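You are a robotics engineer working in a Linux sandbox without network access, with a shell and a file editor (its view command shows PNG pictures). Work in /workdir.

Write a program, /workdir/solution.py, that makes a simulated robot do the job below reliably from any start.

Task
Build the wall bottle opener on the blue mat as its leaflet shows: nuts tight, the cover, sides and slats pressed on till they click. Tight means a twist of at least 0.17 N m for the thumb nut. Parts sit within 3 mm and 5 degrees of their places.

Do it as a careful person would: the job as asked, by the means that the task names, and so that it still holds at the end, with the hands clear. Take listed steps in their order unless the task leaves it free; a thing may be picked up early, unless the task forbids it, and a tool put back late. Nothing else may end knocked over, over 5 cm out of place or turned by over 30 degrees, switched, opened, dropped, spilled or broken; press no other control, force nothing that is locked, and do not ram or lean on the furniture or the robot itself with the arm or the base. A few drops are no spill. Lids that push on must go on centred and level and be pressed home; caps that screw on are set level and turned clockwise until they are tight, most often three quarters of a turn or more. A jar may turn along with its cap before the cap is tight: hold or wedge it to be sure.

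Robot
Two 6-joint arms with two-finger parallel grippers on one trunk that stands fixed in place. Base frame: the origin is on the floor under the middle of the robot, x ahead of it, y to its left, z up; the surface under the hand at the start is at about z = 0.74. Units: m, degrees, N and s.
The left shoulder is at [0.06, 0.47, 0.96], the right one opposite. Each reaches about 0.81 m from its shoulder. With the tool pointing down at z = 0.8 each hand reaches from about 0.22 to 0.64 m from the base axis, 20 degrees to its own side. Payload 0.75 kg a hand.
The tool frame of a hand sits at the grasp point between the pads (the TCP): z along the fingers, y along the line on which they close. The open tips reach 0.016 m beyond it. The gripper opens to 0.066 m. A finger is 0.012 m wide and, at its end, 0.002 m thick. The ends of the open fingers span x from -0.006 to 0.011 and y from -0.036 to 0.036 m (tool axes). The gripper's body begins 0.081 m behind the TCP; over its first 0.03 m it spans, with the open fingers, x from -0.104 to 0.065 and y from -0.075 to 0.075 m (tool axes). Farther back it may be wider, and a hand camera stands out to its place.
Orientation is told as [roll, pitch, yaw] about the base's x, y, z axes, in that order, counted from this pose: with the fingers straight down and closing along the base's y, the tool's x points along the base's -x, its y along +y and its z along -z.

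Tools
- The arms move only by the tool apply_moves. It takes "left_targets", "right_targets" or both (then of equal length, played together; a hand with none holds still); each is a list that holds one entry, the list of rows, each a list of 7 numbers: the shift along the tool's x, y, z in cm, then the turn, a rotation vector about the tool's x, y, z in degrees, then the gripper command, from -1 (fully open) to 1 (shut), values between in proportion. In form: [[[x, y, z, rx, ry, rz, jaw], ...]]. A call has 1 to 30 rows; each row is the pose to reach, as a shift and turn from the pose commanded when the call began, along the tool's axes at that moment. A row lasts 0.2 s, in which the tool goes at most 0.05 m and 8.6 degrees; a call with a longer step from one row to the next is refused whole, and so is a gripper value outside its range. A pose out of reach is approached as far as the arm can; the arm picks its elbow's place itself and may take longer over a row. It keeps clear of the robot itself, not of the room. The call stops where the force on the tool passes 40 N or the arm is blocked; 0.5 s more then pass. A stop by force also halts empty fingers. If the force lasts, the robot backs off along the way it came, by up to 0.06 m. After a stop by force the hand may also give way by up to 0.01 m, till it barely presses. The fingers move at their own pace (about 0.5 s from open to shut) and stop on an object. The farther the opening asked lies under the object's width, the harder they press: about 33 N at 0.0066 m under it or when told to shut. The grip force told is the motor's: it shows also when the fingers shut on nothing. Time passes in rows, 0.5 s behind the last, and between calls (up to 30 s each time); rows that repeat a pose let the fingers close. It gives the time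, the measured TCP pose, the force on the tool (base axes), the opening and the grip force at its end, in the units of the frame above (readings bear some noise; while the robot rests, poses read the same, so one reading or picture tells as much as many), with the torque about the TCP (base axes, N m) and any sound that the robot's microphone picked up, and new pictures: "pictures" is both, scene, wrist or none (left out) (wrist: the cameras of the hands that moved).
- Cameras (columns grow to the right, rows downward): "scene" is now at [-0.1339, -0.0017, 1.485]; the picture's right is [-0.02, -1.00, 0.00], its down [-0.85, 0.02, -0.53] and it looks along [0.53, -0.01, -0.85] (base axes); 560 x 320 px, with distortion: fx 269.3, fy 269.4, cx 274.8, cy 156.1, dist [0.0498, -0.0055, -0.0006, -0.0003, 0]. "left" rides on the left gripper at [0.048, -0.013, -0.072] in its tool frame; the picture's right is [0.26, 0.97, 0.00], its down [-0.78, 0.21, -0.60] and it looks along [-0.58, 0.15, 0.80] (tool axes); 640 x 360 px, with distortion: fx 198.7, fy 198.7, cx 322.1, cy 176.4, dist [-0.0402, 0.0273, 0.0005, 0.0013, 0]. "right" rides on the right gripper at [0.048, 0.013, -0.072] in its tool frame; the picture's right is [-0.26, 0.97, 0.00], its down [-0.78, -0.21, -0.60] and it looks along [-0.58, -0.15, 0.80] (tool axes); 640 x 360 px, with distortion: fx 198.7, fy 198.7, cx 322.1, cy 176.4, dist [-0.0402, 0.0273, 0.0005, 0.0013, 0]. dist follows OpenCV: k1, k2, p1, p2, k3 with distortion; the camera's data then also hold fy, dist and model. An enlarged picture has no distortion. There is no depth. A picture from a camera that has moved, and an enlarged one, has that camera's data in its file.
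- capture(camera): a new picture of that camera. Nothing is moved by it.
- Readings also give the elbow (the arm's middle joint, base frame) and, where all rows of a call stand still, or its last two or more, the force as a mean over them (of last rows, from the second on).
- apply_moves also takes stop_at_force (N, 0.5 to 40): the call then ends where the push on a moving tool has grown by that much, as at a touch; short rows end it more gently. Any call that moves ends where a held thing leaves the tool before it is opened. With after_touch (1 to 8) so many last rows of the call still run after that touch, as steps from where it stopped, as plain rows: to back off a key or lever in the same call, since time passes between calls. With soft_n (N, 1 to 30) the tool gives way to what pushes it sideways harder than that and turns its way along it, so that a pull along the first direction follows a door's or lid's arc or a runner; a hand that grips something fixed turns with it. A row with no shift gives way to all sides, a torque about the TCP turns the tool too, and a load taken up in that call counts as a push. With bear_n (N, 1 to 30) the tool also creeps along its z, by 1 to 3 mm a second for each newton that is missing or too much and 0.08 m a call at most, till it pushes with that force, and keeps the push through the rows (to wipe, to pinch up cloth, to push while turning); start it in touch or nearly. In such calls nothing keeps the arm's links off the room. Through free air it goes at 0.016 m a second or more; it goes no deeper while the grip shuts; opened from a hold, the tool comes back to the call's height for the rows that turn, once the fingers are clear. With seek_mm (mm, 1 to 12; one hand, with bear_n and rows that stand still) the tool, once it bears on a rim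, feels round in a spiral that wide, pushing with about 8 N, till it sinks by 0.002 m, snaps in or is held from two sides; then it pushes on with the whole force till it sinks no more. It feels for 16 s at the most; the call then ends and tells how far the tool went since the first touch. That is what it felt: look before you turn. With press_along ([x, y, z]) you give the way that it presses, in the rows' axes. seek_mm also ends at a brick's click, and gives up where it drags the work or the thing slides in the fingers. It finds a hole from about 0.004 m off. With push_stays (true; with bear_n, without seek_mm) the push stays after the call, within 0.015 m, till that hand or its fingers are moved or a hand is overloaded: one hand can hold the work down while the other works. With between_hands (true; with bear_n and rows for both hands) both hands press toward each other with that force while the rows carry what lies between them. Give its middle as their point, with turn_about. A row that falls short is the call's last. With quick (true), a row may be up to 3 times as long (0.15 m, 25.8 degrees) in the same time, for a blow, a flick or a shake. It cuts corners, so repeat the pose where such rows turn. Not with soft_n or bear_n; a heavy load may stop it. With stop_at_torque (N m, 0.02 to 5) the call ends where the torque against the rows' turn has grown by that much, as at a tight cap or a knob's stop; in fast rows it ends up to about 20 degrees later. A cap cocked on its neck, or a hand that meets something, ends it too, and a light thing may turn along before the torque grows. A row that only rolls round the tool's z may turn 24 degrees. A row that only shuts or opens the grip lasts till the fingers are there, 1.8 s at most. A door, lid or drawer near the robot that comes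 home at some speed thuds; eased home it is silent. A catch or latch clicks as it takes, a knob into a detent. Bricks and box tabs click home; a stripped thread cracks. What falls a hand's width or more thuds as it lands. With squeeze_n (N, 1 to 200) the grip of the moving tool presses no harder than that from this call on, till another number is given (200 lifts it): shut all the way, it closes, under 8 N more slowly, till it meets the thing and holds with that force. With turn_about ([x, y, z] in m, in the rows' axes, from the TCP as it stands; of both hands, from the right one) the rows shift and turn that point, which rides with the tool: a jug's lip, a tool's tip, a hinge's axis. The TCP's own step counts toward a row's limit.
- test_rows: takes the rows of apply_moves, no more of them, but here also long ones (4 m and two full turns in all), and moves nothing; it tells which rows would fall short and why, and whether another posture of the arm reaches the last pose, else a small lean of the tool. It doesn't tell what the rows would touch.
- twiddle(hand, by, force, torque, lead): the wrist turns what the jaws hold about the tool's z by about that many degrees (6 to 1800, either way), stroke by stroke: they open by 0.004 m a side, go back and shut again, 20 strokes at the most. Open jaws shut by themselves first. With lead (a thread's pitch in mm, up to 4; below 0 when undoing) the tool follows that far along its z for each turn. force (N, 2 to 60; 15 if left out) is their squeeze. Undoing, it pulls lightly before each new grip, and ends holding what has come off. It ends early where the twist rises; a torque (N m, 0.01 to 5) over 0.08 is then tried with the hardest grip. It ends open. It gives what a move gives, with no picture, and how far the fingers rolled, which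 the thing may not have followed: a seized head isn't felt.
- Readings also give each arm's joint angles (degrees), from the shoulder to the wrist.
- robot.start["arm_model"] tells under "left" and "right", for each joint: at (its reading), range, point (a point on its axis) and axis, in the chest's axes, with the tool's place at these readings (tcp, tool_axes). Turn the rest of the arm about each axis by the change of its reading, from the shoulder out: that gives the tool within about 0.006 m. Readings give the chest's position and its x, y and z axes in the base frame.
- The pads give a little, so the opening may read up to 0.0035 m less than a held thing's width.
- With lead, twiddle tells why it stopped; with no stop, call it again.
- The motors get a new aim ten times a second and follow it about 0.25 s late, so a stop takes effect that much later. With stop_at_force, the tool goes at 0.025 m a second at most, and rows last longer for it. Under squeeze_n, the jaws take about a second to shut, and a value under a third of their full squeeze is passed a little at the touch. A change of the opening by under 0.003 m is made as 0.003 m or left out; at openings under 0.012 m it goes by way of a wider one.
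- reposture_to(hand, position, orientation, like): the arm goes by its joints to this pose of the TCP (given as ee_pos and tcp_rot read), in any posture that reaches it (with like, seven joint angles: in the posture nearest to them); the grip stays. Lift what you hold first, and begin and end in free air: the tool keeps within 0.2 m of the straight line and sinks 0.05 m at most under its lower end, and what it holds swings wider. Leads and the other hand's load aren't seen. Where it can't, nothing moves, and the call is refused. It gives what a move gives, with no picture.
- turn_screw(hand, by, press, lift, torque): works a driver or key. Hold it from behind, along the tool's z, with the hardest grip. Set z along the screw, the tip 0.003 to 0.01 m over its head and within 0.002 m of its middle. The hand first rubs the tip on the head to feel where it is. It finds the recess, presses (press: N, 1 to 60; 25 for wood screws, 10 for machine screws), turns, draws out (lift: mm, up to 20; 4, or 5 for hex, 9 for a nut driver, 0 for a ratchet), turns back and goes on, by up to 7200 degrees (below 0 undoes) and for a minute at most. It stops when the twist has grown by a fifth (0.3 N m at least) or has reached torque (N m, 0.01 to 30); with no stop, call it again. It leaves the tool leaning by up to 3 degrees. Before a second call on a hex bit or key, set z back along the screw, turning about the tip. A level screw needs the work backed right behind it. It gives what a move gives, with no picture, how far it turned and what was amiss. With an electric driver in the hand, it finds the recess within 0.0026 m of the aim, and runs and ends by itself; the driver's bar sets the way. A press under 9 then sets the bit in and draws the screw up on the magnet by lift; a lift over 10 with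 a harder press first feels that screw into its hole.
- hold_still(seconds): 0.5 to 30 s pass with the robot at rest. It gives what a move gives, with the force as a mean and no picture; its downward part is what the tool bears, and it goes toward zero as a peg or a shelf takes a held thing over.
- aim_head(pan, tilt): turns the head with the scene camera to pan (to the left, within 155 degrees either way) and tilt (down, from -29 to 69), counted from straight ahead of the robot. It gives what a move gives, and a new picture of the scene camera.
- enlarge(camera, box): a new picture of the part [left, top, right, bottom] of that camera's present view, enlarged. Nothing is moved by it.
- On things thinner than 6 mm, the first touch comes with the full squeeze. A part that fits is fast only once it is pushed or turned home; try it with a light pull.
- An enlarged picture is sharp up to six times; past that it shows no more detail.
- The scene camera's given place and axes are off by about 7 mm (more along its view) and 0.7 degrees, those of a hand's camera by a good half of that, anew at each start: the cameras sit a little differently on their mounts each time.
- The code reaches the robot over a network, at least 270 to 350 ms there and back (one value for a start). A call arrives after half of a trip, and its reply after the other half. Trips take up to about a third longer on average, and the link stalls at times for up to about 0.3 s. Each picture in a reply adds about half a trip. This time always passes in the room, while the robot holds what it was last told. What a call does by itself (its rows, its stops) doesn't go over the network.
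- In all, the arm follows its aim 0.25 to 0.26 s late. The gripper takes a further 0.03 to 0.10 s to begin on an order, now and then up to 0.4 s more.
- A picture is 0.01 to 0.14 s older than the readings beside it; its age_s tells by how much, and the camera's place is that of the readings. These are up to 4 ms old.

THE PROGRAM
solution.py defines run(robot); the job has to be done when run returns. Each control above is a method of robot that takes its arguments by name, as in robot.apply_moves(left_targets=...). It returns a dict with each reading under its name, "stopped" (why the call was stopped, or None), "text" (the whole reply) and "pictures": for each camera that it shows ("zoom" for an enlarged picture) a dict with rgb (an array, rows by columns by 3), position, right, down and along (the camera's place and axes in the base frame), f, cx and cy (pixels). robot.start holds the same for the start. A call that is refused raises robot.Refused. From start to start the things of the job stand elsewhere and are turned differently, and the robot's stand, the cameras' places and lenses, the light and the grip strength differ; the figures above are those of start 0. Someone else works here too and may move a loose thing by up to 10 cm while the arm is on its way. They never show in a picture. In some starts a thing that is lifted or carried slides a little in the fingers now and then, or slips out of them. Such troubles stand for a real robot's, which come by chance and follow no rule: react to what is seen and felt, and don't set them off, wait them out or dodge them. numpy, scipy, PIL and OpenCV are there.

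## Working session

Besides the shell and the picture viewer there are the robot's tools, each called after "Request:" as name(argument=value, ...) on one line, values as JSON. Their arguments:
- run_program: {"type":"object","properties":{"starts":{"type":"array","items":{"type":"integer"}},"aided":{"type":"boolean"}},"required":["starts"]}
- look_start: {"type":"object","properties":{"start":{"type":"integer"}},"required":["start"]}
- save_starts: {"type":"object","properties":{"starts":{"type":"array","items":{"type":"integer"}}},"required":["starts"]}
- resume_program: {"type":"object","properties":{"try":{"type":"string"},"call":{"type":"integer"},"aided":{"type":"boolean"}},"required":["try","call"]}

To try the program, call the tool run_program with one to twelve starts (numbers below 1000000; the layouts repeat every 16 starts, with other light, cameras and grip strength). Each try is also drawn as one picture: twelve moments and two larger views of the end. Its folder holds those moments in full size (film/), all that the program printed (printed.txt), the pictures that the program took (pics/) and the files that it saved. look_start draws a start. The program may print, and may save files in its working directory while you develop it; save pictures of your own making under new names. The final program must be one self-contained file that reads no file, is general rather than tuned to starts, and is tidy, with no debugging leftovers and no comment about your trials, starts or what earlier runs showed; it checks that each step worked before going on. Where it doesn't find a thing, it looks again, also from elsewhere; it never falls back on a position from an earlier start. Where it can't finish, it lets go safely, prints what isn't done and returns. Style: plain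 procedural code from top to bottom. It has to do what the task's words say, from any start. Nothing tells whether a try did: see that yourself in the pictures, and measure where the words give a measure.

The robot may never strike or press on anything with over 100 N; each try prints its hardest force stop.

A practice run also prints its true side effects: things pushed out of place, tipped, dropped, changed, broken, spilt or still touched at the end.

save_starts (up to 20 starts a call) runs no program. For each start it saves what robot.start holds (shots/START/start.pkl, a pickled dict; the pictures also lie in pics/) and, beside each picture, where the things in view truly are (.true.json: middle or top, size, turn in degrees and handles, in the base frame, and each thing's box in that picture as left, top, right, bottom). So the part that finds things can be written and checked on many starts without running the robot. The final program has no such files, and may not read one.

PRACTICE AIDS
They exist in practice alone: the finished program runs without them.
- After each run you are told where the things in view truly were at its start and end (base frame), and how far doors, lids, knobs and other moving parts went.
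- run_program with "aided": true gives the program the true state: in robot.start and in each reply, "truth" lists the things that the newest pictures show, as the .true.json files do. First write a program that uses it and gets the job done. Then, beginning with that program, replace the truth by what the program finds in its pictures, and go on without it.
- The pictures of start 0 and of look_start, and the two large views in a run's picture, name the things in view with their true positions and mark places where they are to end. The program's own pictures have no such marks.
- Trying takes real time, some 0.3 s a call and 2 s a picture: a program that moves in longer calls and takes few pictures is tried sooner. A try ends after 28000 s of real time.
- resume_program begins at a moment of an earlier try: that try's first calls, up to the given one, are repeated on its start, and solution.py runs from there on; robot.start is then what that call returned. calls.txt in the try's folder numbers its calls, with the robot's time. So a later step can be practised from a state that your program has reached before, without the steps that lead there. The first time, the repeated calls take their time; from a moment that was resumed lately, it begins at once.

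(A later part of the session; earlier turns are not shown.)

```bash
cd /workdir; cat src/c_find.py src/d_arms.py
```

```text
# ---------------------------------------------------------------- finding things

# Lit and shaded tone of each part against the table's: log brightness, red over green, green over blue.
TONES = {
    'plinth': ((0.9, -0.17, 0.0), (0.5, -0.1, 0.1)), 'opener': ((-0.1, -0.23, -0.18), (-0.7, -0.2, -0.15)),
    'bottom': ((0.55, 0.03, 0.13), (-0.1, 0.18, 0.36)), 'side': ((0.58, -0.04, 0.25), (0.0, 0.1, 0.5)),
    'slat': ((0.2, 0.5, 0.12), (-0.3, 0.6, 0.25)), 'nut': ((1.1, -0.16, 0.14), (-0.6, 0.19, 0.69)),
    'slug': ((1.2, -0.34, -0.24), (-0.4, -0.08, 0.05)), 'cover': ((0.62, -0.15, 0.06), (0.05, -0.07, 0.19))}
# The turn about its own z after which a part looks and fits the same.
SYMMETRY = {'board': 360, 'plinth': 180, 'opener': 360, 'bottom': 180, 'side': 180, 'slat': 180,
            'nut': 15, 'slug': 15, 'cover': 15}
ROUND = ('nut', 'slug', 'cover')
SLOTTED = ('side', 'bottom')
# How a part may lie after a fall: turned about its own x by so many degrees.
TIPPED = {'nut': (90, 180), 'slug': (90,), 'cover': (90, 180), 'bottom': (90,), 'side': (90,)}
# Where the board's middle is looked for, from the robot; and the parts, from the mat's middle.
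BOARD_AREA = np.array([[0.38, -0.25], [0.75, 0.33]])
AREA = np.array([[-0.30, -0.28], [0.18, 0.32]])


def grid(low, high, step):
    x, y = np.meshgrid(np.arange(low[0], high[0], step), np.arange(low[1], high[1], step), indexing='ij')
    return np.stack([x, y, 0 * x], -1)


def find_mat(picture, board):
    """The pose of the rectangle of the mat's size that best covers the blue near the board; or None."""
    step = 0.002
    points = grid(board['pose'][:2, 3] - (0.25, 0.35), board['pose'][:2, 3] + (0.25, 0.35), step) + UP * TABLE
    pixels, depth = project(picture, points)
    covered = hidden(points.reshape(-1, 3), picture['pose'][:3, 3], board).reshape(depth.shape)
    shown = in_frame(picture, pixels, depth) & ~covered
    colour = np.log(colours_at(picture, pixels) + 8)
    colour -= np.median(colour[shown], axis=0)
    blue = np.minimum((colour[..., 2] - colour[..., 0]) / 0.8, (colour[..., 2] - colour[..., 1]) / 0.43)
    blue = np.clip((blue - 0.35) / 0.25, -0.6, 1) * shown
    best = (0.04, None)
    for yaw in np.arange(-25, 25.1, 1) * DEG:
        offset = grid((-0.2, -0.2), (0.201, 0.201), step) @ about(2, yaw)
        kernel = (np.abs(offset[..., :2]) < (0.075, 0.18)).all(-1)
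        merit = cv2.filter2D(blue, -1, kernel / kernel.sum(), borderType=cv2.BORDER_CONSTANT)
        merit[np.linalg.norm(points - board['pose'][:3, 3], axis=-1) > 0.16] = 0
        if merit.max() > best[0]:
            best = (merit.max(), flat(*points.reshape(-1, 3)[merit.argmax()], yaw))
    return best[1]


def joined(tiles):
    """One picture out of several enlarged ones of the same view."""
    def inner(picture):
        return np.array([[picture['focal'][0], 0, picture['centre'][0]],
                         [0, picture['focal'][1], picture['centre'][1]], [0, 0, 1]])
    whole = dict(tiles[0])
    sizes = [np.array(tile['image'].shape[1::-1]) for tile in tiles]
    maps = [inner(whole) @ whole['pose'][:3, :3].T @ tile['pose'][:3, :3] @ np.linalg.inv(inner(tile)) for tile in tiles]
    corners = np.vstack([cv2.perspectiveTransform(np.array([[(0.0, 0.0), span]]), warp)[0] for span, warp in zip(sizes, maps)])
    low = np.ceil(corners.min(0))
    span = tuple((corners.max(0) - low - 1).astype(int))
    total, weight = 0, 1e-9
    for tile, warp in zip(tiles, maps):
        warp = np.array([[1, 0, -low[0]], [0, 1, -low[1]], [0, 0, 1]]) @ warp
        fade = np.outer(*[np.bartlett(n) + 0.01 for n in tile['image'].shape[:2]]).astype(np.float32)
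        fade = cv2.warpPerspective(fade, warp, span)[..., None]
        total = total + fade * cv2.warpPerspective(tile['image'], warp, span, borderMode=cv2.BORDER_REPLICATE)
        weight = weight + fade
    whole.update(image=(total / weight).astype(np.float32), centre=whole['centre'] - low)
    return whole


def tone_match(job, picture, kind, pixels):
    """From 0 to 1: how well the colour at each pixel suits this kind of part."""
    if 'table tone' not in picture:
        places, depth = project(picture, carry(job['bench']['pose'], grid((-0.28, -0.26), (0.14, 0.24), 0.01)))
        places = places[in_frame(picture, places, depth)]
        picture['table tone'] = np.median(colours_at(picture, places[None])[0], axis=0) if len(places) else 90.0
    rows = np.resize(pixels, (len(pixels) // 1000 + 1, 1000, 2))
    level = np.log((colours_at(picture, rows).reshape(-1, 3)[:len(pixels)] + 8) / (picture['table tone'] + 8))
    leeway = (0.3, 0.08, 0.1)
    tone = np.column_stack([level.mean(1), -np.diff(level)]) / leeway
    lit, shaded = np.array(TONES[kind]) / leeway
    share = np.clip((tone - lit) @ (shaded - lit) / size(shaded - lit) ** 2, 0, 1)
    return np.exp(-0.5 * ((tone - lit - np.outer(share, shaded - lit)) ** 2).sum(1))


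def colour_match(job, picture, body, screens):
    corners = body['shape']['corners']
    mix = np.random.default_rng(0).dirichlet(np.full(len(corners), 2.5 / len(corners)), 60)
    points = carry(body['pose'], mix @ corners)
    pixels, depth = project(picture, points)
    shown = in_frame(picture, pixels, depth)
    for screen in screens:
        shown &= ~hidden(points, picture['pose'][:3, 3], screen)
    return tone_match(job, picture, body['kind'], pixels[shown]).mean() if shown.sum() > 3 else 0.0


def resting_height(job, kind, points, tipped=0):
    """The height of what a part rests on when its middle is over these points."""
    reach = 0.45 * SHAPES[kind]['radius']
    if kind == 'board':
        return np.full(points.shape[:-1], TABLE + 0.002)
    height = np.full(points.shape[:-1], TABLE)
    for body, count in ((job['bench'], None), (job['board'], 1)):
        local = carry(invert(body['pose']), points)[..., :2]
        for _, low, high in body['shape']['solids'][:count]:
            over = ((local > low[:2] - reach) & (local < high[:2] + reach)).all(-1)
            height = np.where(over, np.maximum(height, body['pose'][2, 3] + high[2]), height)
    if kind in SLOTTED and not tipped:
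        in_rack = np.abs(height - TABLE - RACK_TOP) < 0.001
        height = np.where(in_rack, height - SLOT_DEPTH, height)
    return height


def lying(kind, tipped):
    """The pose of a part that rests with its middle over the origin."""
    turn = about(0, tipped * DEG)
    middle = turn @ SHAPES[kind]['middle']
    return pose(turn, (-middle[0], -middle[1], -(SHAPES[kind]['corners'] @ turn.T)[:, 2].min()))


def unexplained(picture, maps, known):
    """The edge maps with what the known bodies account for toned down."""
    covered = np.zeros(maps.shape[1:], np.uint8)
    for body in known:
        corners, depths = project(picture, carry(body['pose'], body['shape']['corners']))
        if body['kind'] in TONES and depths.min() > 0.01:
            cv2.fillConvexPoly(covered, cv2.convexHull(np.int32(corners / 2)), 1)
        elif body['kind'] in ('board', 'bench'):
            for pixel in edge_samples(picture, [body], spacing=3)['pixel']:
                cv2.circle(covered, np.int32(pixel / 2 + 0.5), 2, 1, -1)
    return np.where(covered > 0, np.float32(0.25), np.minimum(maps, 0.7))


def likely_poses(job, picture, kind, tipped, screens):
    """The places and turns at which the picture's edges look most like the part."""
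    shape, rest = SHAPES[kind], lying(kind, tipped)
    step = max(0.0025, shape['radius'] / 26)
    if kind == 'board':
        places = grid(*BOARD_AREA, step).reshape(-1, 3)
    else:
        places = carry(job['bench']['pose'], grid(*AREA, step).reshape(-1, 3))
    places[:, 2] = resting_height(job, kind, places, tipped)
    middles = places + carry(rest, shape['middle'])
    pixels, depth = project(picture, middles)
    tone = np.ones(len(places))
    if kind != 'board':
        upper = project(picture, places + 1.9 * carry(rest, shape['middle']))[0]
        tone = np.maximum(tone_match(job, picture, kind, pixels), tone_match(job, picture, kind, upper))
    keep = in_frame(picture, pixels, depth) & (tone > 0.15) & (distance(middles, screens, 0.01) > 0.002)
    if not keep.any():
        return []
    places, pixels = places[keep], pixels[keep]
    maps = unexplained(picture, edge_maps(picture, 6 if kind == 'board' else 3), screens)
    yaws = [0] if kind in ROUND and tipped != 90 else np.arange(0, 360 if tipped else SYMMETRY[kind], 4 if step > 0.003 else 6)
    merit = np.zeros((len(places), len(yaws)))
    cells = np.unique(places[:, :2] // (0.1 * np.median(depth[keep])), axis=0, return_inverse=True)[1].ravel()
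    for cell in range(cells.max() + 1):
        inside = np.nonzero(cells == cell)[0]
        anchor = inside[len(inside) // 2]
        for column, yaw in enumerate(yaws):
            frame = flat(*places[anchor], yaw * DEG) @ rest
            points, along, _ = outline(shape, carry(invert(frame), picture['pose'][:3, 3]))
            some = np.nonzero(points[:, 2] > (SLOT_DEPTH if kind in SLOTTED and not tipped else -1))[0]
            some = some[::len(some) // 70 + 1]
            template = project(picture, carry(frame, points[some]))[0]
            tangent = project(picture, carry(frame, points[some] + 1e-4 * along[some]))[0] - template
            merit[inside, column] = edge_support(maps, pixels[inside, None] + template - pixels[anchor], tangent[:, ::-1] * (1, -1))
    merit *= 1 + tone[keep, None]
    found = []
    while len(found) < 50 and merit.max() > 0:
        row, column = np.unravel_index(merit.argmax(), merit.shape)
        found += [flat(*places[row], (yaws[column] + flip) * DEG) @ rest for flip in range(0, SYMMETRY[kind], 180)]
        merit[np.linalg.norm(places[:, :2] - places[row, :2], axis=1) < 2.5 * step] = 0
    return found


def middle_of(body):
    return carry(body['pose'], body['shape']['middle'])


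def in_line(picture, body, others):
    """Whether the body only covers a known one of its kind."""
    eye = picture['pose'][:3, 3]
    ray = (middle_of(body) - eye) / size(middle_of(body) - eye)
    return any(other['kind'] == body['kind'] and size(np.cross(middle_of(other) - eye, ray)) < 0.008 for other in others)


def bar_contrast(picture, opener):
    """Above zero if the opener's shiny bar is at the end where its pose has it."""
    spots = (grid((19, -8), (25.1, 8.1), 1) + (0, 0, 12)) * MM
    bar, hood = [colours_at(picture, project(picture, carry(opener['pose'], spots * (end, 1, 1)))[0]) for end in (1, -1)]
    return np.ptp(bar.mean((1, 2))) - np.ptp(hood.mean((1, 2)))


def merit_of(job, picture, body, screens):
    """From 0 to 1: how well a fitted body agrees with the picture and with what else is known."""
    others = [screen for screen in screens if screen['kind'] != 'bench']
    inner = carry(body['pose'], 0.7 * body['shape']['corners'] + 0.3 * body['shape']['middle'])
    if distance(inner, others, 0.01).min() < 0 or in_line(picture, body, others):
        return 0
    if body['kind'] == 'opener' and bar_contrast(picture, body) < 0:
        return 0
    colour = 1 if body['kind'] == 'board' else colour_match(job, picture, body, screens)
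    return body['match'] * min(1, 0.4 + colour) * body['seen'] / (body['seen'] + 3)


def search(job, picture, kind, screens, tipped=0):
    """The body of this kind that fits the picture best, apart from those that are known; or None."""
    maps = np.minimum(edge_maps(picture, 6 if kind == 'board' else 3), 0.7)
    bodies = []
    for frame in likely_poses(job, picture, kind, tipped, screens):
        body = {'kind': kind, 'shape': SHAPES[kind], 'pose': frame}
        samples = edge_samples(picture, [body], screens)
        if len(samples['pixel']) > 8:
            body.update(seen=len(samples['pixel']), match=edge_support(maps, samples['pixel'], samples['normal']))
            bodies.append(body)
    bodies = sorted(bodies, key=lambda body: -merit_of(job, picture, body, screens))[:6]
    for body in bodies:
        rough_fit(picture, [body], screens, mover([body], spread(0.005 if kind == 'board' else 0.0015, 0, 0, 2 * DEG)))
        fine_fit([picture], [body], screens, [mover([body], spread(0.004, 0.006 if kind == 'board' else 0.001, 0, 3 * DEG))])
        body['merit'] = merit_of(job, picture, body, screens)
    return max((body for body in bodies if body['merit'] > 0.47), key=lambda body: body['merit'], default=None)


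def find_bench(job, picture):
    """Finds the board, the mat and the tray, and corrects the picture's pose by their known sizes."""
    board = search(job, picture, 'board', [])
    if board is None:
        return False
    board['pose'][2, 3] = TABLE + 0.002
    movers = [mover([picture], spread(0.007, 0.01, 0.7 * DEG, 0.7 * DEG)), mover([board], spread(0.02, 0, 0, 3 * DEG))]
    rough_fit(picture, [board], [], movers[1])
    fine_fit([picture], [board], [], movers)
    mat = find_mat(picture, board)
    if mat is None:
        return False
    bench = {'kind': 'bench', 'shape': SHAPES['bench'], 'pose': mat}
    fine_fit([picture], [bench, board], [], movers + [mover([bench], spread(0.004, 0, 0, DEG))])
    job.update(board=board, bench=bench, surroundings={'kind': 'surroundings', 'shape': SURROUNDINGS, 'pose': bench['pose']})
    return bench['match'] > 0.35 and board['match'] > 0.55


# ---------------------------------------------------------------- the arms

DOWN = np.diag([-1.0, 1.0, -1.0])
FLANGE = about(1, np.pi / 2)
SHOULDERS = {'left': np.array([0.06, 0.47, 0.96]), 'right': np.array([0.06, -0.47, 0.96])}
UPPER_ARM, FOREARM, HAND = np.array([0.05955, 0, 0.3]), 0.3, 0.19974
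FULL_OPENING = 0.066
TIP = np.array([0, 0, 0.013])
JOINT_RANGE = np.array([(-170, -40, 24, -168, 10, -170), (170, 68, 160, 168, 120, 170)]) * DEG
# How far each joint's command leads its reading when it turns backward and forward.
PLAY = np.array([(-0.3, -2.0, -1.1, -0.15, -0.25, -0.3), (0.33, -0.55, -0.15, 0.25, 0.15, 0.3)]) * DEG
STIFFNESS = np.array([100, 230, 265, 67, 70, 20])
# An arm's errors: joint offsets, sag, the shoulder's place, and a lasting and a passing twist of the tool.
ERROR_SIZES = np.r_[np.array([1.5, 1.5, 1.5, 2.5, 2, 1.5, 0.4, 0.4, 0.6]) * DEG, 0.01, 0.01, 0.004,
                    [0.005] * 3, [0.6 * DEG] * 3, [0.0012] * 3, [0.25 * DEG] * 3]


def arm_at(hand, joints):
    """The tool's pose and the elbow's place at these joint angles."""
    waist, shoulder, elbow, roll, pitch, twist = np.moveaxis(joints, -1, 0)
    fore = about(2, waist) @ about(1, shoulder + elbow - np.pi / 2)
    last = fore @ about(0, roll) @ about(1, pitch) @ about(0, twist)
    middle = SHOULDERS[hand] + about(2, waist) @ about(1, shoulder) @ UPPER_ARM
    return pose(last @ FLANGE, middle + FOREARM * fore[..., 0] + HAND * last[..., 0]), middle


def joints_at(hand, tool):
    x, y, z = np.moveaxis(tool[..., :3, 3] - HAND * tool[..., :3, 2] - SHOULDERS[hand], -1, 0)
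    upper, span = size(UPPER_ARM), np.sqrt(x * x + y * y + z * z)
    waist, slope = np.arctan2(y, x), np.arctan2(np.hypot(x, y), z)
    rise, drop = [np.arccos(np.clip((a * a + span ** 2 - b * b) / (2 * a * span), -1, 1)) for a, b in ((upper, FOREARM), (FOREARM, upper))]
    shoulder = slope - rise - np.arctan2(UPPER_ARM[0], UPPER_ARM[2])
    wrist = about(1, np.pi / 2 - slope - drop) @ about(2, -waist) @ tool[..., :3, :3] @ FLANGE.T
    return np.stack([waist, shoulder, slope + drop - shoulder, np.arctan2(wrist[..., 1, 0], -wrist[..., 2, 0]),
                     np.arccos(np.clip(wrist[..., 0, 0], -1, 1)), np.arctan2(wrist[..., 0, 1], wrist[..., 0, 2])], -1)


def joint_errors(joints, error):
    _, shoulder, elbow, roll, pitch, _ = np.moveaxis(joints, -1, 0)
    fore = shoulder + elbow
    levers = np.stack([np.sin(shoulder) + np.sin(fore) - 1.5, np.sin(fore) - 0.9, np.sin(fore + pitch * np.cos(roll)) / 2], -1)
    return error[:6] + (2 * levers * error[6:9]) @ np.eye(6)[[1, 2, 4]]


def tool_error(error):
    return twisted(np.eye(4), error[12:18] + error[18:])


def true_tool(arm, joints, error):
    """Where the tool that carries the camera truly is at these readings."""
    return pose(place=error[9:12]) @ arm_at(arm['hand'], joints + joint_errors(joints, error))[0] @ tool_error(error)


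def grip_pose(arm):
    return true_tool(arm, arm['joints'], arm['error']) @ arm['fingers']


def joints_for(arm, grip):
    """The readings at which the fingers truly have this pose."""
    error = arm['error']
    true = joints_at(arm['hand'], pose(place=-error[9:12]) @ grip @ invert(tool_error(error) @ arm['fingers']))
    joints = true
    for _ in range(3):
        joints = true - joint_errors(joints, error)
    return joints


def joint_margin(joints):
    return np.minimum(joints - JOINT_RANGE[0], JOINT_RANGE[1] - joints).min(-1)


def read_pose(reply, hand):
    turn = Rotation.from_euler('xyz', reply[hand + '_tcp_rot'], degrees=True).as_matrix()
    return pose(turn @ DOWN, reply[hand + '_ee_pos'])


def make_arm(robot, hand):
    tool = read_pose(robot.start, hand)
    return {'robot': robot, 'hand': hand, 'aim': tool, 'joints': joints_at(hand, tool), 'seen at': joints_at(hand, tool),
            'opening': FULL_OPENING, 'gap': FULL_OPENING, 'play': PLAY.copy(), 'error': np.zeros(24), 'doubt': np.diag(ERROR_SIZES ** 2),
            'mount': invert(tool) @ picture_of(robot.start['pictures'][hand])['pose'], 'fingers': np.eye(4), 'held': None}


def note(arm, reply):
    hand = arm['hand']
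    arm.update(joints=joints_at(hand, read_pose(reply, hand)), gap=reply[hand + '_finger_gap'])
    if reply['stopped'] or any('out of reach' in key for key in reply):
        arm['aim'] = arm_at(hand, arm['joints'] + PLAY.mean(0))[0]
        arm.update(play=PLAY.copy(), target=arm['joints'])
    return reply


def send(arm, aims, **options):
    """Runs the rows that lead through these commanded poses."""
    jaw = float(np.clip(1 - 2 * arm['opening'] / FULL_OPENING, -1, 1))
    steps = invert(arm['aim']) @ np.array(aims)
    turns = Rotation.from_matrix(steps[:, :3, :3]).as_rotvec(degrees=True)
    rows = np.column_stack([steps[:, :3, 3] * 100, turns, np.full(len(steps), jaw)]).tolist()
    reply = arm['robot'].apply_moves(**{arm['hand'] + '_targets': [rows]}, **options)
    arm['aim'] = aims[-1]
    return note(arm, reply)


def between(start, end, step, turn=6 * DEG):
    """Poses along the straight way from start to end, without the start."""
    twist = difference(start, end)
    count = int(max(size(twist[:3]) / step, size(twist[3:]) / turn)) + 1
    return [twisted(start, twist * (k + 1) / count) for k in range(count)]


def follow(arm, path, free=True, **options):
    """Moves through a list of joint readings, with each joint's command leading by its play.

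    In free air the play is measured anew on the way. Returns the last reply.
    """
    before = arm['joints'] if free else arm['target']
    travel = np.diff([before, *path], axis=0)
    share = np.clip(0.5 + travel * len(path) / (0.2 * DEG), 0, 1)
    aims, last = [], arm['aim']
    for goal in arm_at(arm['hand'], np.array(path) + arm['play'][0] + share * np.diff(arm['play'], axis=0))[0]:
        aims += between(last, goal, 0.045, 7.5 * DEG)
        last = goal
    arm['target'] = path[-1]
    for first in range(0, len(aims), 20):
        reply = send(arm, aims[first:first + 20], **options)
        if reply['stopped']:
            return reply
    if free:
        lead = joints_at(arm['hand'], arm['aim']) - arm['joints']
        turned = np.abs(arm['joints'] - before) > 0.2 * DEG
        arm['play'] += 0.25 * turned * (lead - arm['play'][0] - share[-1] * (arm['play'][1] - arm['play'][0]))
    return reply


def move(arm, goal, step=0.005):
    """Takes the fingers straight to this pose."""
    return follow(arm, joints_for(arm, np.array(between(grip_pose(arm), goal, step))))


def bear(arm, goal, force, rows=4):
    """Leads the fingers to this pose while they push down on what they touch, with this force."""
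    joints = joints_for(arm, goal)
    heights = placed(arm_at(arm['hand'], joints + 1e-5 * np.eye(7, 6))[0], TIP[None])[:, 0, 2]
    target = joints - force * (heights[:6] - heights[6]) / 1e-5 / STIFFNESS
    return follow(arm, np.linspace(arm['target'], target, rows + 1)[1:], free=False)


def set_opening(arm, opening, **options):
    arm['opening'] = opening
    return send(arm, [arm['aim']] * 2, **options)


def reposture(arm, joints):
    """Goes to these readings by the robot's own way, after which its commanded pose is known."""
    aim = arm_at(arm['hand'], joints + PLAY.mean(0))[0]
    angles = Rotation.from_matrix(aim[:3, :3] @ DOWN).as_euler('xyz', degrees=True)
    reply = arm['robot'].reposture_to(hand=arm['hand'], position=aim[:3, 3].tolist(), orientation=angles.tolist())
    arm.update(aim=aim, play=PLAY.copy())
    return note(arm, reply)


def age_errors(arm):
    """Forgets the passing part of the arm's error as far as it has moved since its last picture."""
    kept = 0.97 * np.exp(-size((arm['joints'] - arm['seen at']) * (1, 1, 1, 0.4, 0.4, 0.3)) / (25 * DEG))
    scale = np.r_[np.ones(18), np.full(6, kept)]
    arm['error'] = arm['error'] * scale
    arm['doubt'] = arm['doubt'] * np.outer(scale, scale) + np.diag((1 - scale ** 2) * ERROR_SIZES ** 2)
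    arm['seen at'] = arm['joints']


def error_slopes(arm):
    """The twist of the true tool for a unit of each error."""
    tool = true_tool(arm, arm['joints'], arm['error'])
    return np.column_stack([difference(tool, true_tool(arm, arm['joints'], arm['error'] + 1e-5 * unit)) for unit in np.eye(24)]) / 1e-5


def learn_errors(arm, slopes, group):
    """Takes over what a fit has shown about the tool's pose."""
    gain = arm['doubt'] @ slopes.T @ np.linalg.inv(group['twists']).T
    arm['error'] = arm['error'] + gain @ group['moved']
    arm['doubt'] = arm['doubt'] - gain @ (np.eye(6) - group['doubt']) @ gain.T
```

```bash
cd /workdir; cat src/e_plan.py src/f_look.py
```

```text
# ---------------------------------------------------------------- planning grasps and ways

# Boxes round the right gripper's body in the tool's frame; the left one is its mirror image.
GRIPPER_BOXES = [(-28, 28, -75, 75, -112, -83), (-104, -28, -25, 25, -130, -83), (-28, 28, -32, 32, -200, -112),
                 (36, 60, 1, 25, -92, -68), (28, 64, -8, 32, -104, -84)]
ARM_RADIUS = 0.04
LEANS = np.arange(-35, 66, 5) * DEG
TURNS = range(0, 360, 10)
# Grasps of each part: places of the fingertips' middle (mm), turns of the closing line (degrees)
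# and the width between the fingers (mm).
GRASPS = {
    'plinth': ([(x, 0, z) for x in range(-54, 55, 9) for z in (4, 7)], (0, 180), 52),
    'opener': ([(x, 0, z) for x in range(-48, 49, 8) for z in (2, 4.5)], (0, 180), 42),
    'nut': ([(0, 0, 12)], TURNS, 23.6),
    'slug': ([(0, 0, 12)], TURNS, 20),
    'cover': ([(0, 0, 11)], TURNS, 36),
    'bottom': ([(x, 0, 30) for x in range(-24, 25, 8)], (0, 180), 8),
    'side': ([(x, 0, 34) for x in range(-36, 37, 9)], (0, 180), 12),
    'slat': ([(0, y, z) for y in range(-30, 31, 10) for z in (3, 7)], (90, 270), 34),
}
# How far over its place a part is let go where the fingers can't follow it all the way.
DROP = {'plinth': 0.005, 'opener': 0.007, 'slug': 0.004}
HOVER = 0.035
STROKE_OPENING = 0.034
# The cost above which a move isn't tried, and the cost of one more move.
COST_LIMIT, DETOUR = 14.0, 2.5


def things(job, *but):
    """Everything that stands on the table and whose place is known."""
    bodies = [job['bench'], job['surroundings'], job['board'], *[part for part in job['parts'] if part['state'] != 'held']]
    return [body for body in bodies if not any(body is other for other in but)]


def assembly(job):
    return [job['board'], *[part for part in job['parts'] if part['state'] == 'set']]


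def surface_points(low, high, gap):
    axes = [np.linspace(a, b, int((b - a) / gap) + 2) for a, b in zip(low, high)]
    points = np.stack(np.meshgrid(*axes), -1).reshape(-1, 3)
    return points[((points == low) | (points == high)).any(1)]


def gripper_points(hand, opening):
    """Points on the fingers and on the gripper's body, in the tool's frame."""
    tip, root = np.array(FINGER_HULLS[0]).reshape(2, 4, 3)
    rings = [tip + share * (root - tip) for share in np.linspace(0, 1, 9) ** 1.5]
    finger = np.vstack([*rings, *[(ring[:2] + ring[2:]) / 2 for ring in rings], FINGER_HULLS[1]]) * MM + (0, opening / 2, 0)
    body = np.vstack([surface_points(box[0::2], box[1::2], 25) for box in GRIPPER_BOXES]) * MM
    return np.vstack([finger, finger * (1, -1, 1)]), body * (1, -1 if hand == 'left' else 1, 1)


def placed(frames, points):
    return points @ np.swapaxes(frames[..., :3, :3], -1, -2) + frames[..., None, :3, 3]


def clearance(arm, grips, opening, obstacles, load=None):
    """The room left round the fingers, and round the rest of the arm, at each of these poses."""
    fingers, body = gripper_points(arm['hand'], opening)
    if load is not None:
        fingers = np.vstack([fingers, load])
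    elbow = arm_at(arm['hand'], joints_for(arm, grips))[1]
    wrist = grips[:, :3, 3] - HAND * grips[:, :3, 2]
    forearm = wrist[:, None] + np.linspace(0, 1, 10)[:, None] * (elbow - wrist)[:, None]
    rest = np.minimum(distance(placed(grips, body), obstacles, 0.03).min(1), distance(forearm, obstacles).min(1) - ARM_RADIUS)
    return distance(placed(grips, fingers), obstacles, 0.03).min(1), rest


def hand_pose(point, turn, lean):
    """The tool's pose with its fingertips round a point. A lean above zero lowers the camera."""
    axes = about(2, turn) @ DOWN @ about(1, -lean)
    return pose(axes, point - axes @ TIP)


def reach_costs(arm, grips):
    margin = np.minimum(*[joint_margin(joints_for(arm, raised(grips, height))) for height in (0, HOVER)])
    body = grips[..., :3, 3] - 0.087 * grips[..., :3, 2]
    off_trunk = (body[..., 0] > 0.262) | (body[..., 2] > 0.9)
    return np.where((margin > 0) & off_trunk, 5 * np.exp(-np.abs(margin) / (5 * DEG)), np.inf)


def room_costs(arm, grips, opening, obstacles):
    fingers, rest = clearance(arm, np.vstack([grips, raised(grips, HOVER)]), opening, obstacles)
    room = np.minimum(fingers, rest / 2 - 0.001).reshape(2, -1).min(0)
    return np.where(room > 0, 5 * np.exp(-np.abs(room) / 0.002), np.inf)


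def lean_cost(lean):
    return ((lean / DEG - 20) / 25) ** 2


def cheapest(arm, awkward, stages, limit):
    """The best row of poses, with one pose out of each stage's row: its cost and those poses.

    A stage is an array of rows of poses, the fingers' opening and the obstacles. Room is checked only
    for the leaders.
    """
    costs = [reach_costs(arm, stage[0]) for stage in stages]
    checked = [cost == np.inf for cost in costs]
    while True:
        total = awkward + sum(cost.min(1) for cost in costs)
        leaders = np.argsort(total)[:6]
        if total[leaders[0]] >= limit:
            return np.inf, None
        picks = [(leaders[0], cost[leaders[0]].argmin()) for cost in costs]
        if all(done[pick] for done, pick in zip(checked, picks)):
            return total[leaders[0]], [stage[0][pick] for stage, pick in zip(stages, picks)]
        for (poses, opening, obstacles), cost, done in zip(stages, costs, checked):
            todo = np.zeros(cost.shape, bool)
            todo[leaders[:, None], np.argsort(cost[leaders], kind='stable')[:, :3]] = True
            todo &= ~done
            if todo.any():
                cost[todo] += room_costs(arm, poses[todo], opening, obstacles)
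                done |= todo


def open_for(width):
    return min(FULL_OPENING, width + 0.014)


def plan_transfer(job, part, goal, obstacles, drop=0.0, limit=COST_LIMIT):
    """The cheapest way for one hand to take a part to a goal among these obstacles; or None."""
    kind, best = part['kind'], None
    points, turns, width = GRASPS[kind]
    ends = np.array([goal @ flat(0, 0, 0, turn * DEG) for turn in range(0, 360, 360 if kind in ROUND else SYMMETRY[kind])])
    rows = list(itertools.product(points, [turns] if kind in ROUND else [[turn] for turn in turns], LEANS))
    grasps = np.array([hand_pose(np.array(point) * MM, np.array(row) * DEG, lean) for point, row, lean in rows])
    awkward = np.array([lean_cost(lean) + (np.hypot(*point[:2]) / 28) ** 2 + 0.5 * (point[2] - points[0][2]) for point, _, lean in rows])
    stages = [(part['pose'] @ grasps, open_for(width * MM), things(job, part)),
              (raised(ends @ grasps, drop), width * MM + 0.008, obstacles)]
    for arm in job['arms']:
        cost, poses = cheapest(arm, awkward, stages, limit)
        if poses is not None:
            grasp, limit = invert(part['pose']) @ poses[0], cost
            best = {'cost': cost, 'arm': arm, 'part': part, 'grasp': grasp, 'width': width * MM,
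                    'goal': raised(poses[1], -drop) @ invert(grasp)}
    return best


def plan_slide(job, goal, limit=COST_LIMIT):
    """The cheapest way to slide the board to this pose by its ring, or by the cover on it; or None."""
    board, best = job['board'], None
    loose = [carry(part['pose'], part['shape']['corners']) for part in job['parts'] if part['state'] == 'loose']
    way = [dict(board, pose=frame) for frame in between(board['pose'], goal, 0.01)]
    if loose and distance(np.vstack(loose), way).min() < 0.006:
        return None
    covered = any(body['kind'] == 'cover' for body in assembly(job))
    width, height = (0.036, 0.036) if covered else (0.0266, 0.0285)
    rows = list(itertools.product(TURNS, LEANS))
    grasps = np.array([[hand_pose(np.array([0.016, 0, height]), turn * DEG, lean)] for turn, lean in rows])
    stages = [(board['pose'] @ grasps, open_for(width), things(job)), (goal @ grasps, open_for(width), things(job, *assembly(job)))]
    for arm in job['arms']:
        cost, poses = cheapest(arm, np.array([lean_cost(lean) for _, lean in rows]), stages, limit)
        if poses is not None:
            limit = cost
            best = {'cost': cost, 'arm': arm, 'part': board, 'grasp': invert(board['pose']) @ poses[0], 'width': width, 'goal': goal}
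    return best


def on_mat(job, x, y):
    """The board's pose when it lies straight on the mat, with its middle shifted from the mat's."""
    across = invert(job['bench']['pose']) @ job['board']['pose']
    return job['bench']['pose'] @ flat(x, y, 0.002, np.sign(across[1, 0]) * np.pi / 2)


def rests(job, part):
    """Free places where the part can be put down."""
    if part['kind'] in ROUND:
        spots = [('board', flat(u, 0, 0.02)) for u in (0.06, 0.085, 0.11)]
        spots += [('bench', flat(x, -0.232, 0)) for x in np.arange(-0.24, 0.05, 0.04)]
        spots += [('bench', flat(x, y, 0.004)) for x in (-0.22, -0.13) for y in (-0.1, 0.08, 0.145)]
    elif part['kind'] in SLOTTED:
        spots = [('bench', flat(x, 0, RACK_TOP - SLOT_DEPTH, np.pi / 2)) for x in (-0.222, -0.172, -0.122)]
    else:
        yaws = np.array({'slat': [0], 'plinth': [90], 'opener': [90, -90]}[part['kind']]) * DEG
        spots = [('bench', flat(x, 0.145, 0.012, yaw)) for x in (-0.22, -0.175, -0.13) for yaw in yaws]
        spots += [('bench', flat(-0.175, y, 0.012, yaw + np.pi / 2)) for y in (-0.175, -0.14, -0.105) for yaw in yaws]
    others = [body for body in things(job, part) if body['kind'] in GRASPS]
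    points = surface_points(part['shape']['corners'].min(0), part['shape']['corners'].max(0), 0.01)
    frames = [job[body]['pose'] @ spot for body, spot in spots]
    return [frame for frame in frames if distance(carry(frame, points), others).min() > 0.012]


def plan_step(job, kind, place):
    """The next move that brings a part of this kind to its place on the board; or None.

    Where no hand can do that well in one go, the move slides the board nearer, or takes the part to
    a rest from where a hand can.
    """
    board, drop = job['board'], DROP.get(kind, 0)
    parts = [part for part in job['parts'] if part['kind'] == kind and part['state'] == 'loose']
    best, limit = None, COST_LIMIT
    for part in parts:
        plan = plan_transfer(job, part, board['pose'] @ place, things(job, part), drop, limit)
        if plan is not None:
            best, limit = dict(plan, move='fit'), plan['cost']
    for part in parts:
        for rest in rests(job, part) if limit > DETOUR else []:
            later = dict(part, pose=rest)
            then = plan_transfer(dict(job, parts=[other for other in job['parts'] if other is not part]), later, board['pose'] @ place, things(job, part), drop, limit - DETOUR)
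            plan = then and plan_transfer(job, part, rest, things(job, part), 0, 2 * (limit - DETOUR - then['cost']))
            if plan is not None:
                best, limit = dict(plan, move='rest'), DETOUR + then['cost'] + plan['cost'] / 2
    for part, x, y in itertools.product(parts, (-0.014, -0.03), (0, -0.03, 0.03, -0.06, 0.06)):
        goal = on_mat(job, x, y)
        extra = DETOUR + np.hypot(x + 0.014, y) / 0.06
        if limit > extra and (np.abs((invert(job['bench']['pose']) @ goal @ place)[:2, 3]) < (0.075, 0.18)).all():
            moved = [dict(body, pose=goal @ invert(board['pose']) @ body['pose']) for body in assembly(job)]
            then = plan_transfer(job, part, goal @ place, things(job, part, *assembly(job)) + moved, drop, limit - extra)
            plan = then and plan_slide(job, goal, 4 * (limit - extra - then['cost']))
            if plan is not None:
                best, limit = dict(plan, move='slide'), extra + then['cost'] + plan['cost'] / 4
    return best


def plan_stroke(job, nut):
    """The arm and the poses of a long and easy clockwise stroke round a nut on its stud; or None."""
    centre = carry(job['board']['pose'] @ nut['place'], UP * 0.0165)
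    best, limit = None, COST_LIMIT
    for arm, lean in itertools.product(job['arms'], LEANS[LEANS > 0]):
        grips = hand_pose(centre, -np.array(TURNS) * DEG, lean)
        costs = reach_costs(arm, grips) + lean_cost(lean)
        some = costs < limit
        if some.any():
            costs[some] += room_costs(arm, grips[some], STROKE_OPENING, things(job, nut))
        joints = joints_for(arm, grips)
        costs[np.abs(joints - np.roll(joints, 1, axis=0)).max(1) > 40 * DEG] = np.inf
        for first, count in itertools.product(range(len(grips)), (4, 7, 10, 13, 16)):
            arc = (first + np.arange(count)) % len(grips)
            cost = costs[arc].max() + 30 / (count - 1)
            if cost < limit:
                best, limit = (arm, grips[arc]), cost
    return best


def plan_way(arm, goal, obstacles):
    """Joint readings that lead to the goal's clear of everything, with the arm raised as far as needed; or None."""
    start = arm['joints']
    load = None if arm['held'] is None else carry(arm['held']['grip'], arm['held']['shape']['corners'])
    best = (-0.006, None)
    for lift, fold in itertools.product((0, 4, 8, 13, 20, 28), (0, 12, 30)):
        up = np.array([0, -lift - fold, fold, 0, 0, 0]) * DEG
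        corners, path = [start, start + up, goal + up, goal], [start]
        for first, last in zip(corners, corners[1:]):
            twist = difference(*arm_at(arm['hand'], np.array([first, last]))[0])
            count = int(np.ceil(max(size(twist[:3]) / 0.025, np.abs(last - first).max() / (5 * DEG))))
            path += list(np.linspace(first, last, count + 1)[1:])
        path = np.array(path)
        if joint_margin(path).min() < min(0, joint_margin(path[[0, -1]]).min()) - 1e-6:
            continue
        grips = true_tool(arm, path, arm['error']) @ arm['fingers']
        room = np.minimum(*clearance(arm, grips, arm['opening'], obstacles, load))
        needed = [0.8 * room[end] + 0.15 * np.linalg.norm(grips[:, :3, 3] - grips[end, :3, 3], axis=1) for end in (0, -1)]
        spare = (room - np.minimum(0.022, np.minimum(*needed))).min()
        if spare > best[0] and len(path) > 1 and room[1:].min() > 0:
            best = (spare, path[1:])
        if best[0] >= 0:
            break
    return best[1]


# ---------------------------------------------------------------- looking

GOOD_MATCH = 0.5


def enlarged(robot, camera, box):
    return picture_of(robot.enlarge(camera=camera, box=[int(round(side)) for side in box])['pictures']['zoom'])


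def overview(job, area):
    """A sharp picture of the scene camera that shows these points."""
    robot = job['robot']
    wide = picture_of(robot.capture(camera='scene')['pictures']['scene'])
    limit = np.array(wide['image'].shape[1::-1])
    pixels = np.clip(project(wide, area)[0], 0, limit)
    tile = limit // 4
    low, high = np.minimum(pixels.min(0), limit - tile), np.maximum(pixels.max(0) - tile, 0)
    counts = np.ceil(np.maximum(high - low, 0) / (tile - 4)).astype(int) + 1
    starts = itertools.product(*[np.linspace(a, b, count).round() for a, b, count in zip(low, high, counts)])
    picture = joined([enlarged(robot, 'scene', (*start, *(start + tile))) for start in starts])
    picture['pose'] = job['scene fix'] @ picture['pose']
    return picture


def hand_pictures(arm, points=None):
    """A picture of the hand's camera, and an enlarged one round the points, at their likely true poses."""
    robot, hand = arm['robot'], arm['hand']
    pictures = [picture_of(robot.capture(camera=hand)['pictures'][hand])]
    age_errors(arm)

    def correct(picture):
        arm['joints'] = joints_at(hand, picture['pose'] @ invert(arm['mount']))
        picture['pose'] = true_tool(arm, arm['joints'], arm['error']) @ arm['mount']
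    correct(pictures[0])
    if points is not None:
        limit = np.array(pictures[0]['image'].shape[1::-1])
        pixels = project(pictures[0], points)[0]
        span = limit * np.clip(((np.ptp(pixels, axis=0) + 24) / limit).max(), 0.25, 0.55)
        start = np.clip((pixels.min(0) + pixels.max(0) - span) / 2, 0, limit - span)
        pictures.append(enlarged(robot, hand, (*start, *(start + span))))
        correct(pictures[1])
    return pictures


def fingers_of(arm):
    return {'kind': 'fingers', 'shape': finger_shape(arm['gap'] + 0.002 * (arm['held'] is not None)), 'pose': grip_pose(arm)}


def measure_fingers(arm):
    """Finds where the fingers truly are before the hand's camera."""
    twists = spread(0.005, 0.005, 0.004, 0.004)
    for opening in (0.034, 0.014):
        set_opening(arm, opening)
        pictures = hand_pictures(arm, carry(grip_pose(arm), np.array([(-0.01, -0.03, 0.02), (0.015, 0.03, -0.025)])))
        for picture in pictures:
            picture['pose'] = arm['mount']
        fingers = dict(fingers_of(arm), pose=arm['fingers'])
        group = mover([fingers], twists, arm['mount'][:3, 3])
        rough_fit(pictures[0], [fingers], [], group)
        fine_fit(pictures[:1], [fingers], [], [group])
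        fine_fit(pictures, [fingers], [], [group])
        arm['fingers'], twists = fingers['pose'], twists @ np.linalg.cholesky(group['doubt']) * 2


def grip_doubt(arm, scale):
    """How a part can sit askew between the fingers: mostly along their faces."""
    axes = grip_pose(arm)[:3, :3]
    sizes = np.array([scale, 0.3 * MM, scale, 0.7 * DEG, scale / MM * 1.5 * DEG, 0.7 * DEG])
    return np.kron(np.eye(2), axes) * sizes


def sits_well(body):
    return body['seen'] < 25 or body['match'] > GOOD_MATCH


def fit_view(job, arm, pictures, fingers, still, target, leeway):
    """Fits the camera, the board, the loose things and the held part to the pictures of a hand's camera."""
    wide, held, screens = pictures[0], arm['held'], [fingers, job['surroundings']]
    carried, built = [] if held is None else [held], assembly(job)
    loose = [body for body in still if body.get('state') == 'loose']
    slopes = error_slopes(arm)
    camera = mover([*pictures, fingers, *carried], np.linalg.cholesky(slopes @ arm['doubt'] @ slopes.T),
                   true_tool(arm, arm['joints'], arm['error'])[:3, 3])
    stir = leeway * (2.5 if job['board']['stirred'] else 1)
    groups = [camera, mover(built, spread(0.0015 * stir, 0.0002, 0.05 * DEG, 0.5 * DEG * stir))]
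    if stir == 1:
        rough_fit(wide, still, screens + carried, camera)
    else:
        rough_fit(wide, [job['bench'], *loose], screens + carried + built, camera)
        rough_fit(wide, built, screens + carried + loose, groups[1])
    for body in loose:
        if body is target:
            groups.append(mover([body], leeway * spread(0.003, body.get('sunk', 0.0005), body.get('askew', 0.1 * DEG), 1.5 * DEG), middle_of(body)))
            rough_fit(wide, [body], screens + [other for other in still if other is not body], groups[-1])
        else:
            groups.append(mover([body], spread(0.0015, 0.0004, 0, 0.7 * DEG)))
    for body in carried:
        groups.append(mover([body], grip_doubt(arm, 0.002 * leeway), carry(fingers['pose'], TIP)))
        rough_fit(wide, [body], screens, groups[-1])
    fine_fit(pictures[:1], still + carried, screens, groups)
    return fine_fit(pictures, still + carried, screens, groups, FINER)[0], slopes, camera


def look(job, arm, target=None, close=True):
    """Takes pictures with the hand's camera and brings all that is known up to them.

    What doesn't fit stays as it was. Returns the wide picture if the board, the held part and the
    target all fit; else None.
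    """
    held = arm['held']
    if held is not None:
        held['pose'] = grip_pose(arm) @ held['grip']
    wanted = [body for body in (held, target) if body is not None]
    points = carry(wanted[0]['pose'], wanted[0]['shape']['corners']) if wanted and close else None
    if close and held is not None:
        points = np.vstack([points, points - UP * 0.02])
    pictures = hand_pictures(arm, points)
    wide, fingers = pictures[0], fingers_of(arm)
    if held is not None:
        held['pose'] = fingers['pose'] @ held['grip']
    still = [body for body in things(job, job['surroundings'])
             if body['shape']['radius'] > 0.1 or in_frame(wide, *project(wide, middle_of(body)), -40)]
    members = [*pictures, fingers, *things(job), *wanted]
    for body in members:
        body.update(seen=0, match=0)
    before, fits = [dict(body) for body in members], []
    for leeway in (1, 3):
        match, slopes, camera = fit_view(job, arm, pictures, fingers, still, target, leeway)
        good = match > GOOD_MATCH and sits_well(job['board']) and all(body['seen'] >= 25 and sits_well(body) for body in wanted)
        fits.append((good, match - 0.01 * leeway, slopes, camera, [dict(body) for body in members]))
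        for body, old in zip(members, before):
            body['pose'] = old['pose']
        if good and match > 0.72:
            break
    good, match, slopes, camera, fitted = max(fits, key=lambda fit: fit[:2])
    for body, new in zip(members, fitted):
        body.update(seen=new['seen'], match=new['match'])
    job['debug'] = (pictures, [body for body in things(job, job['surroundings'])], fitted, members, match, camera, len(fits), good)
    if match < GOOD_MATCH or not sits_well(job['board']):
        return None
    learn_errors(arm, slopes, camera)
    for body, new in zip(members, fitted):
        if body.get('state') == 'set' or sits_well(body):
            body['pose'] = new['pose']
    job['board']['stirred'] &= job['board']['seen'] < 25
    if held is not None and sits_well(held):
        held['grip'] = invert(fingers['pose']) @ held['pose']
    return wide if good else None
```

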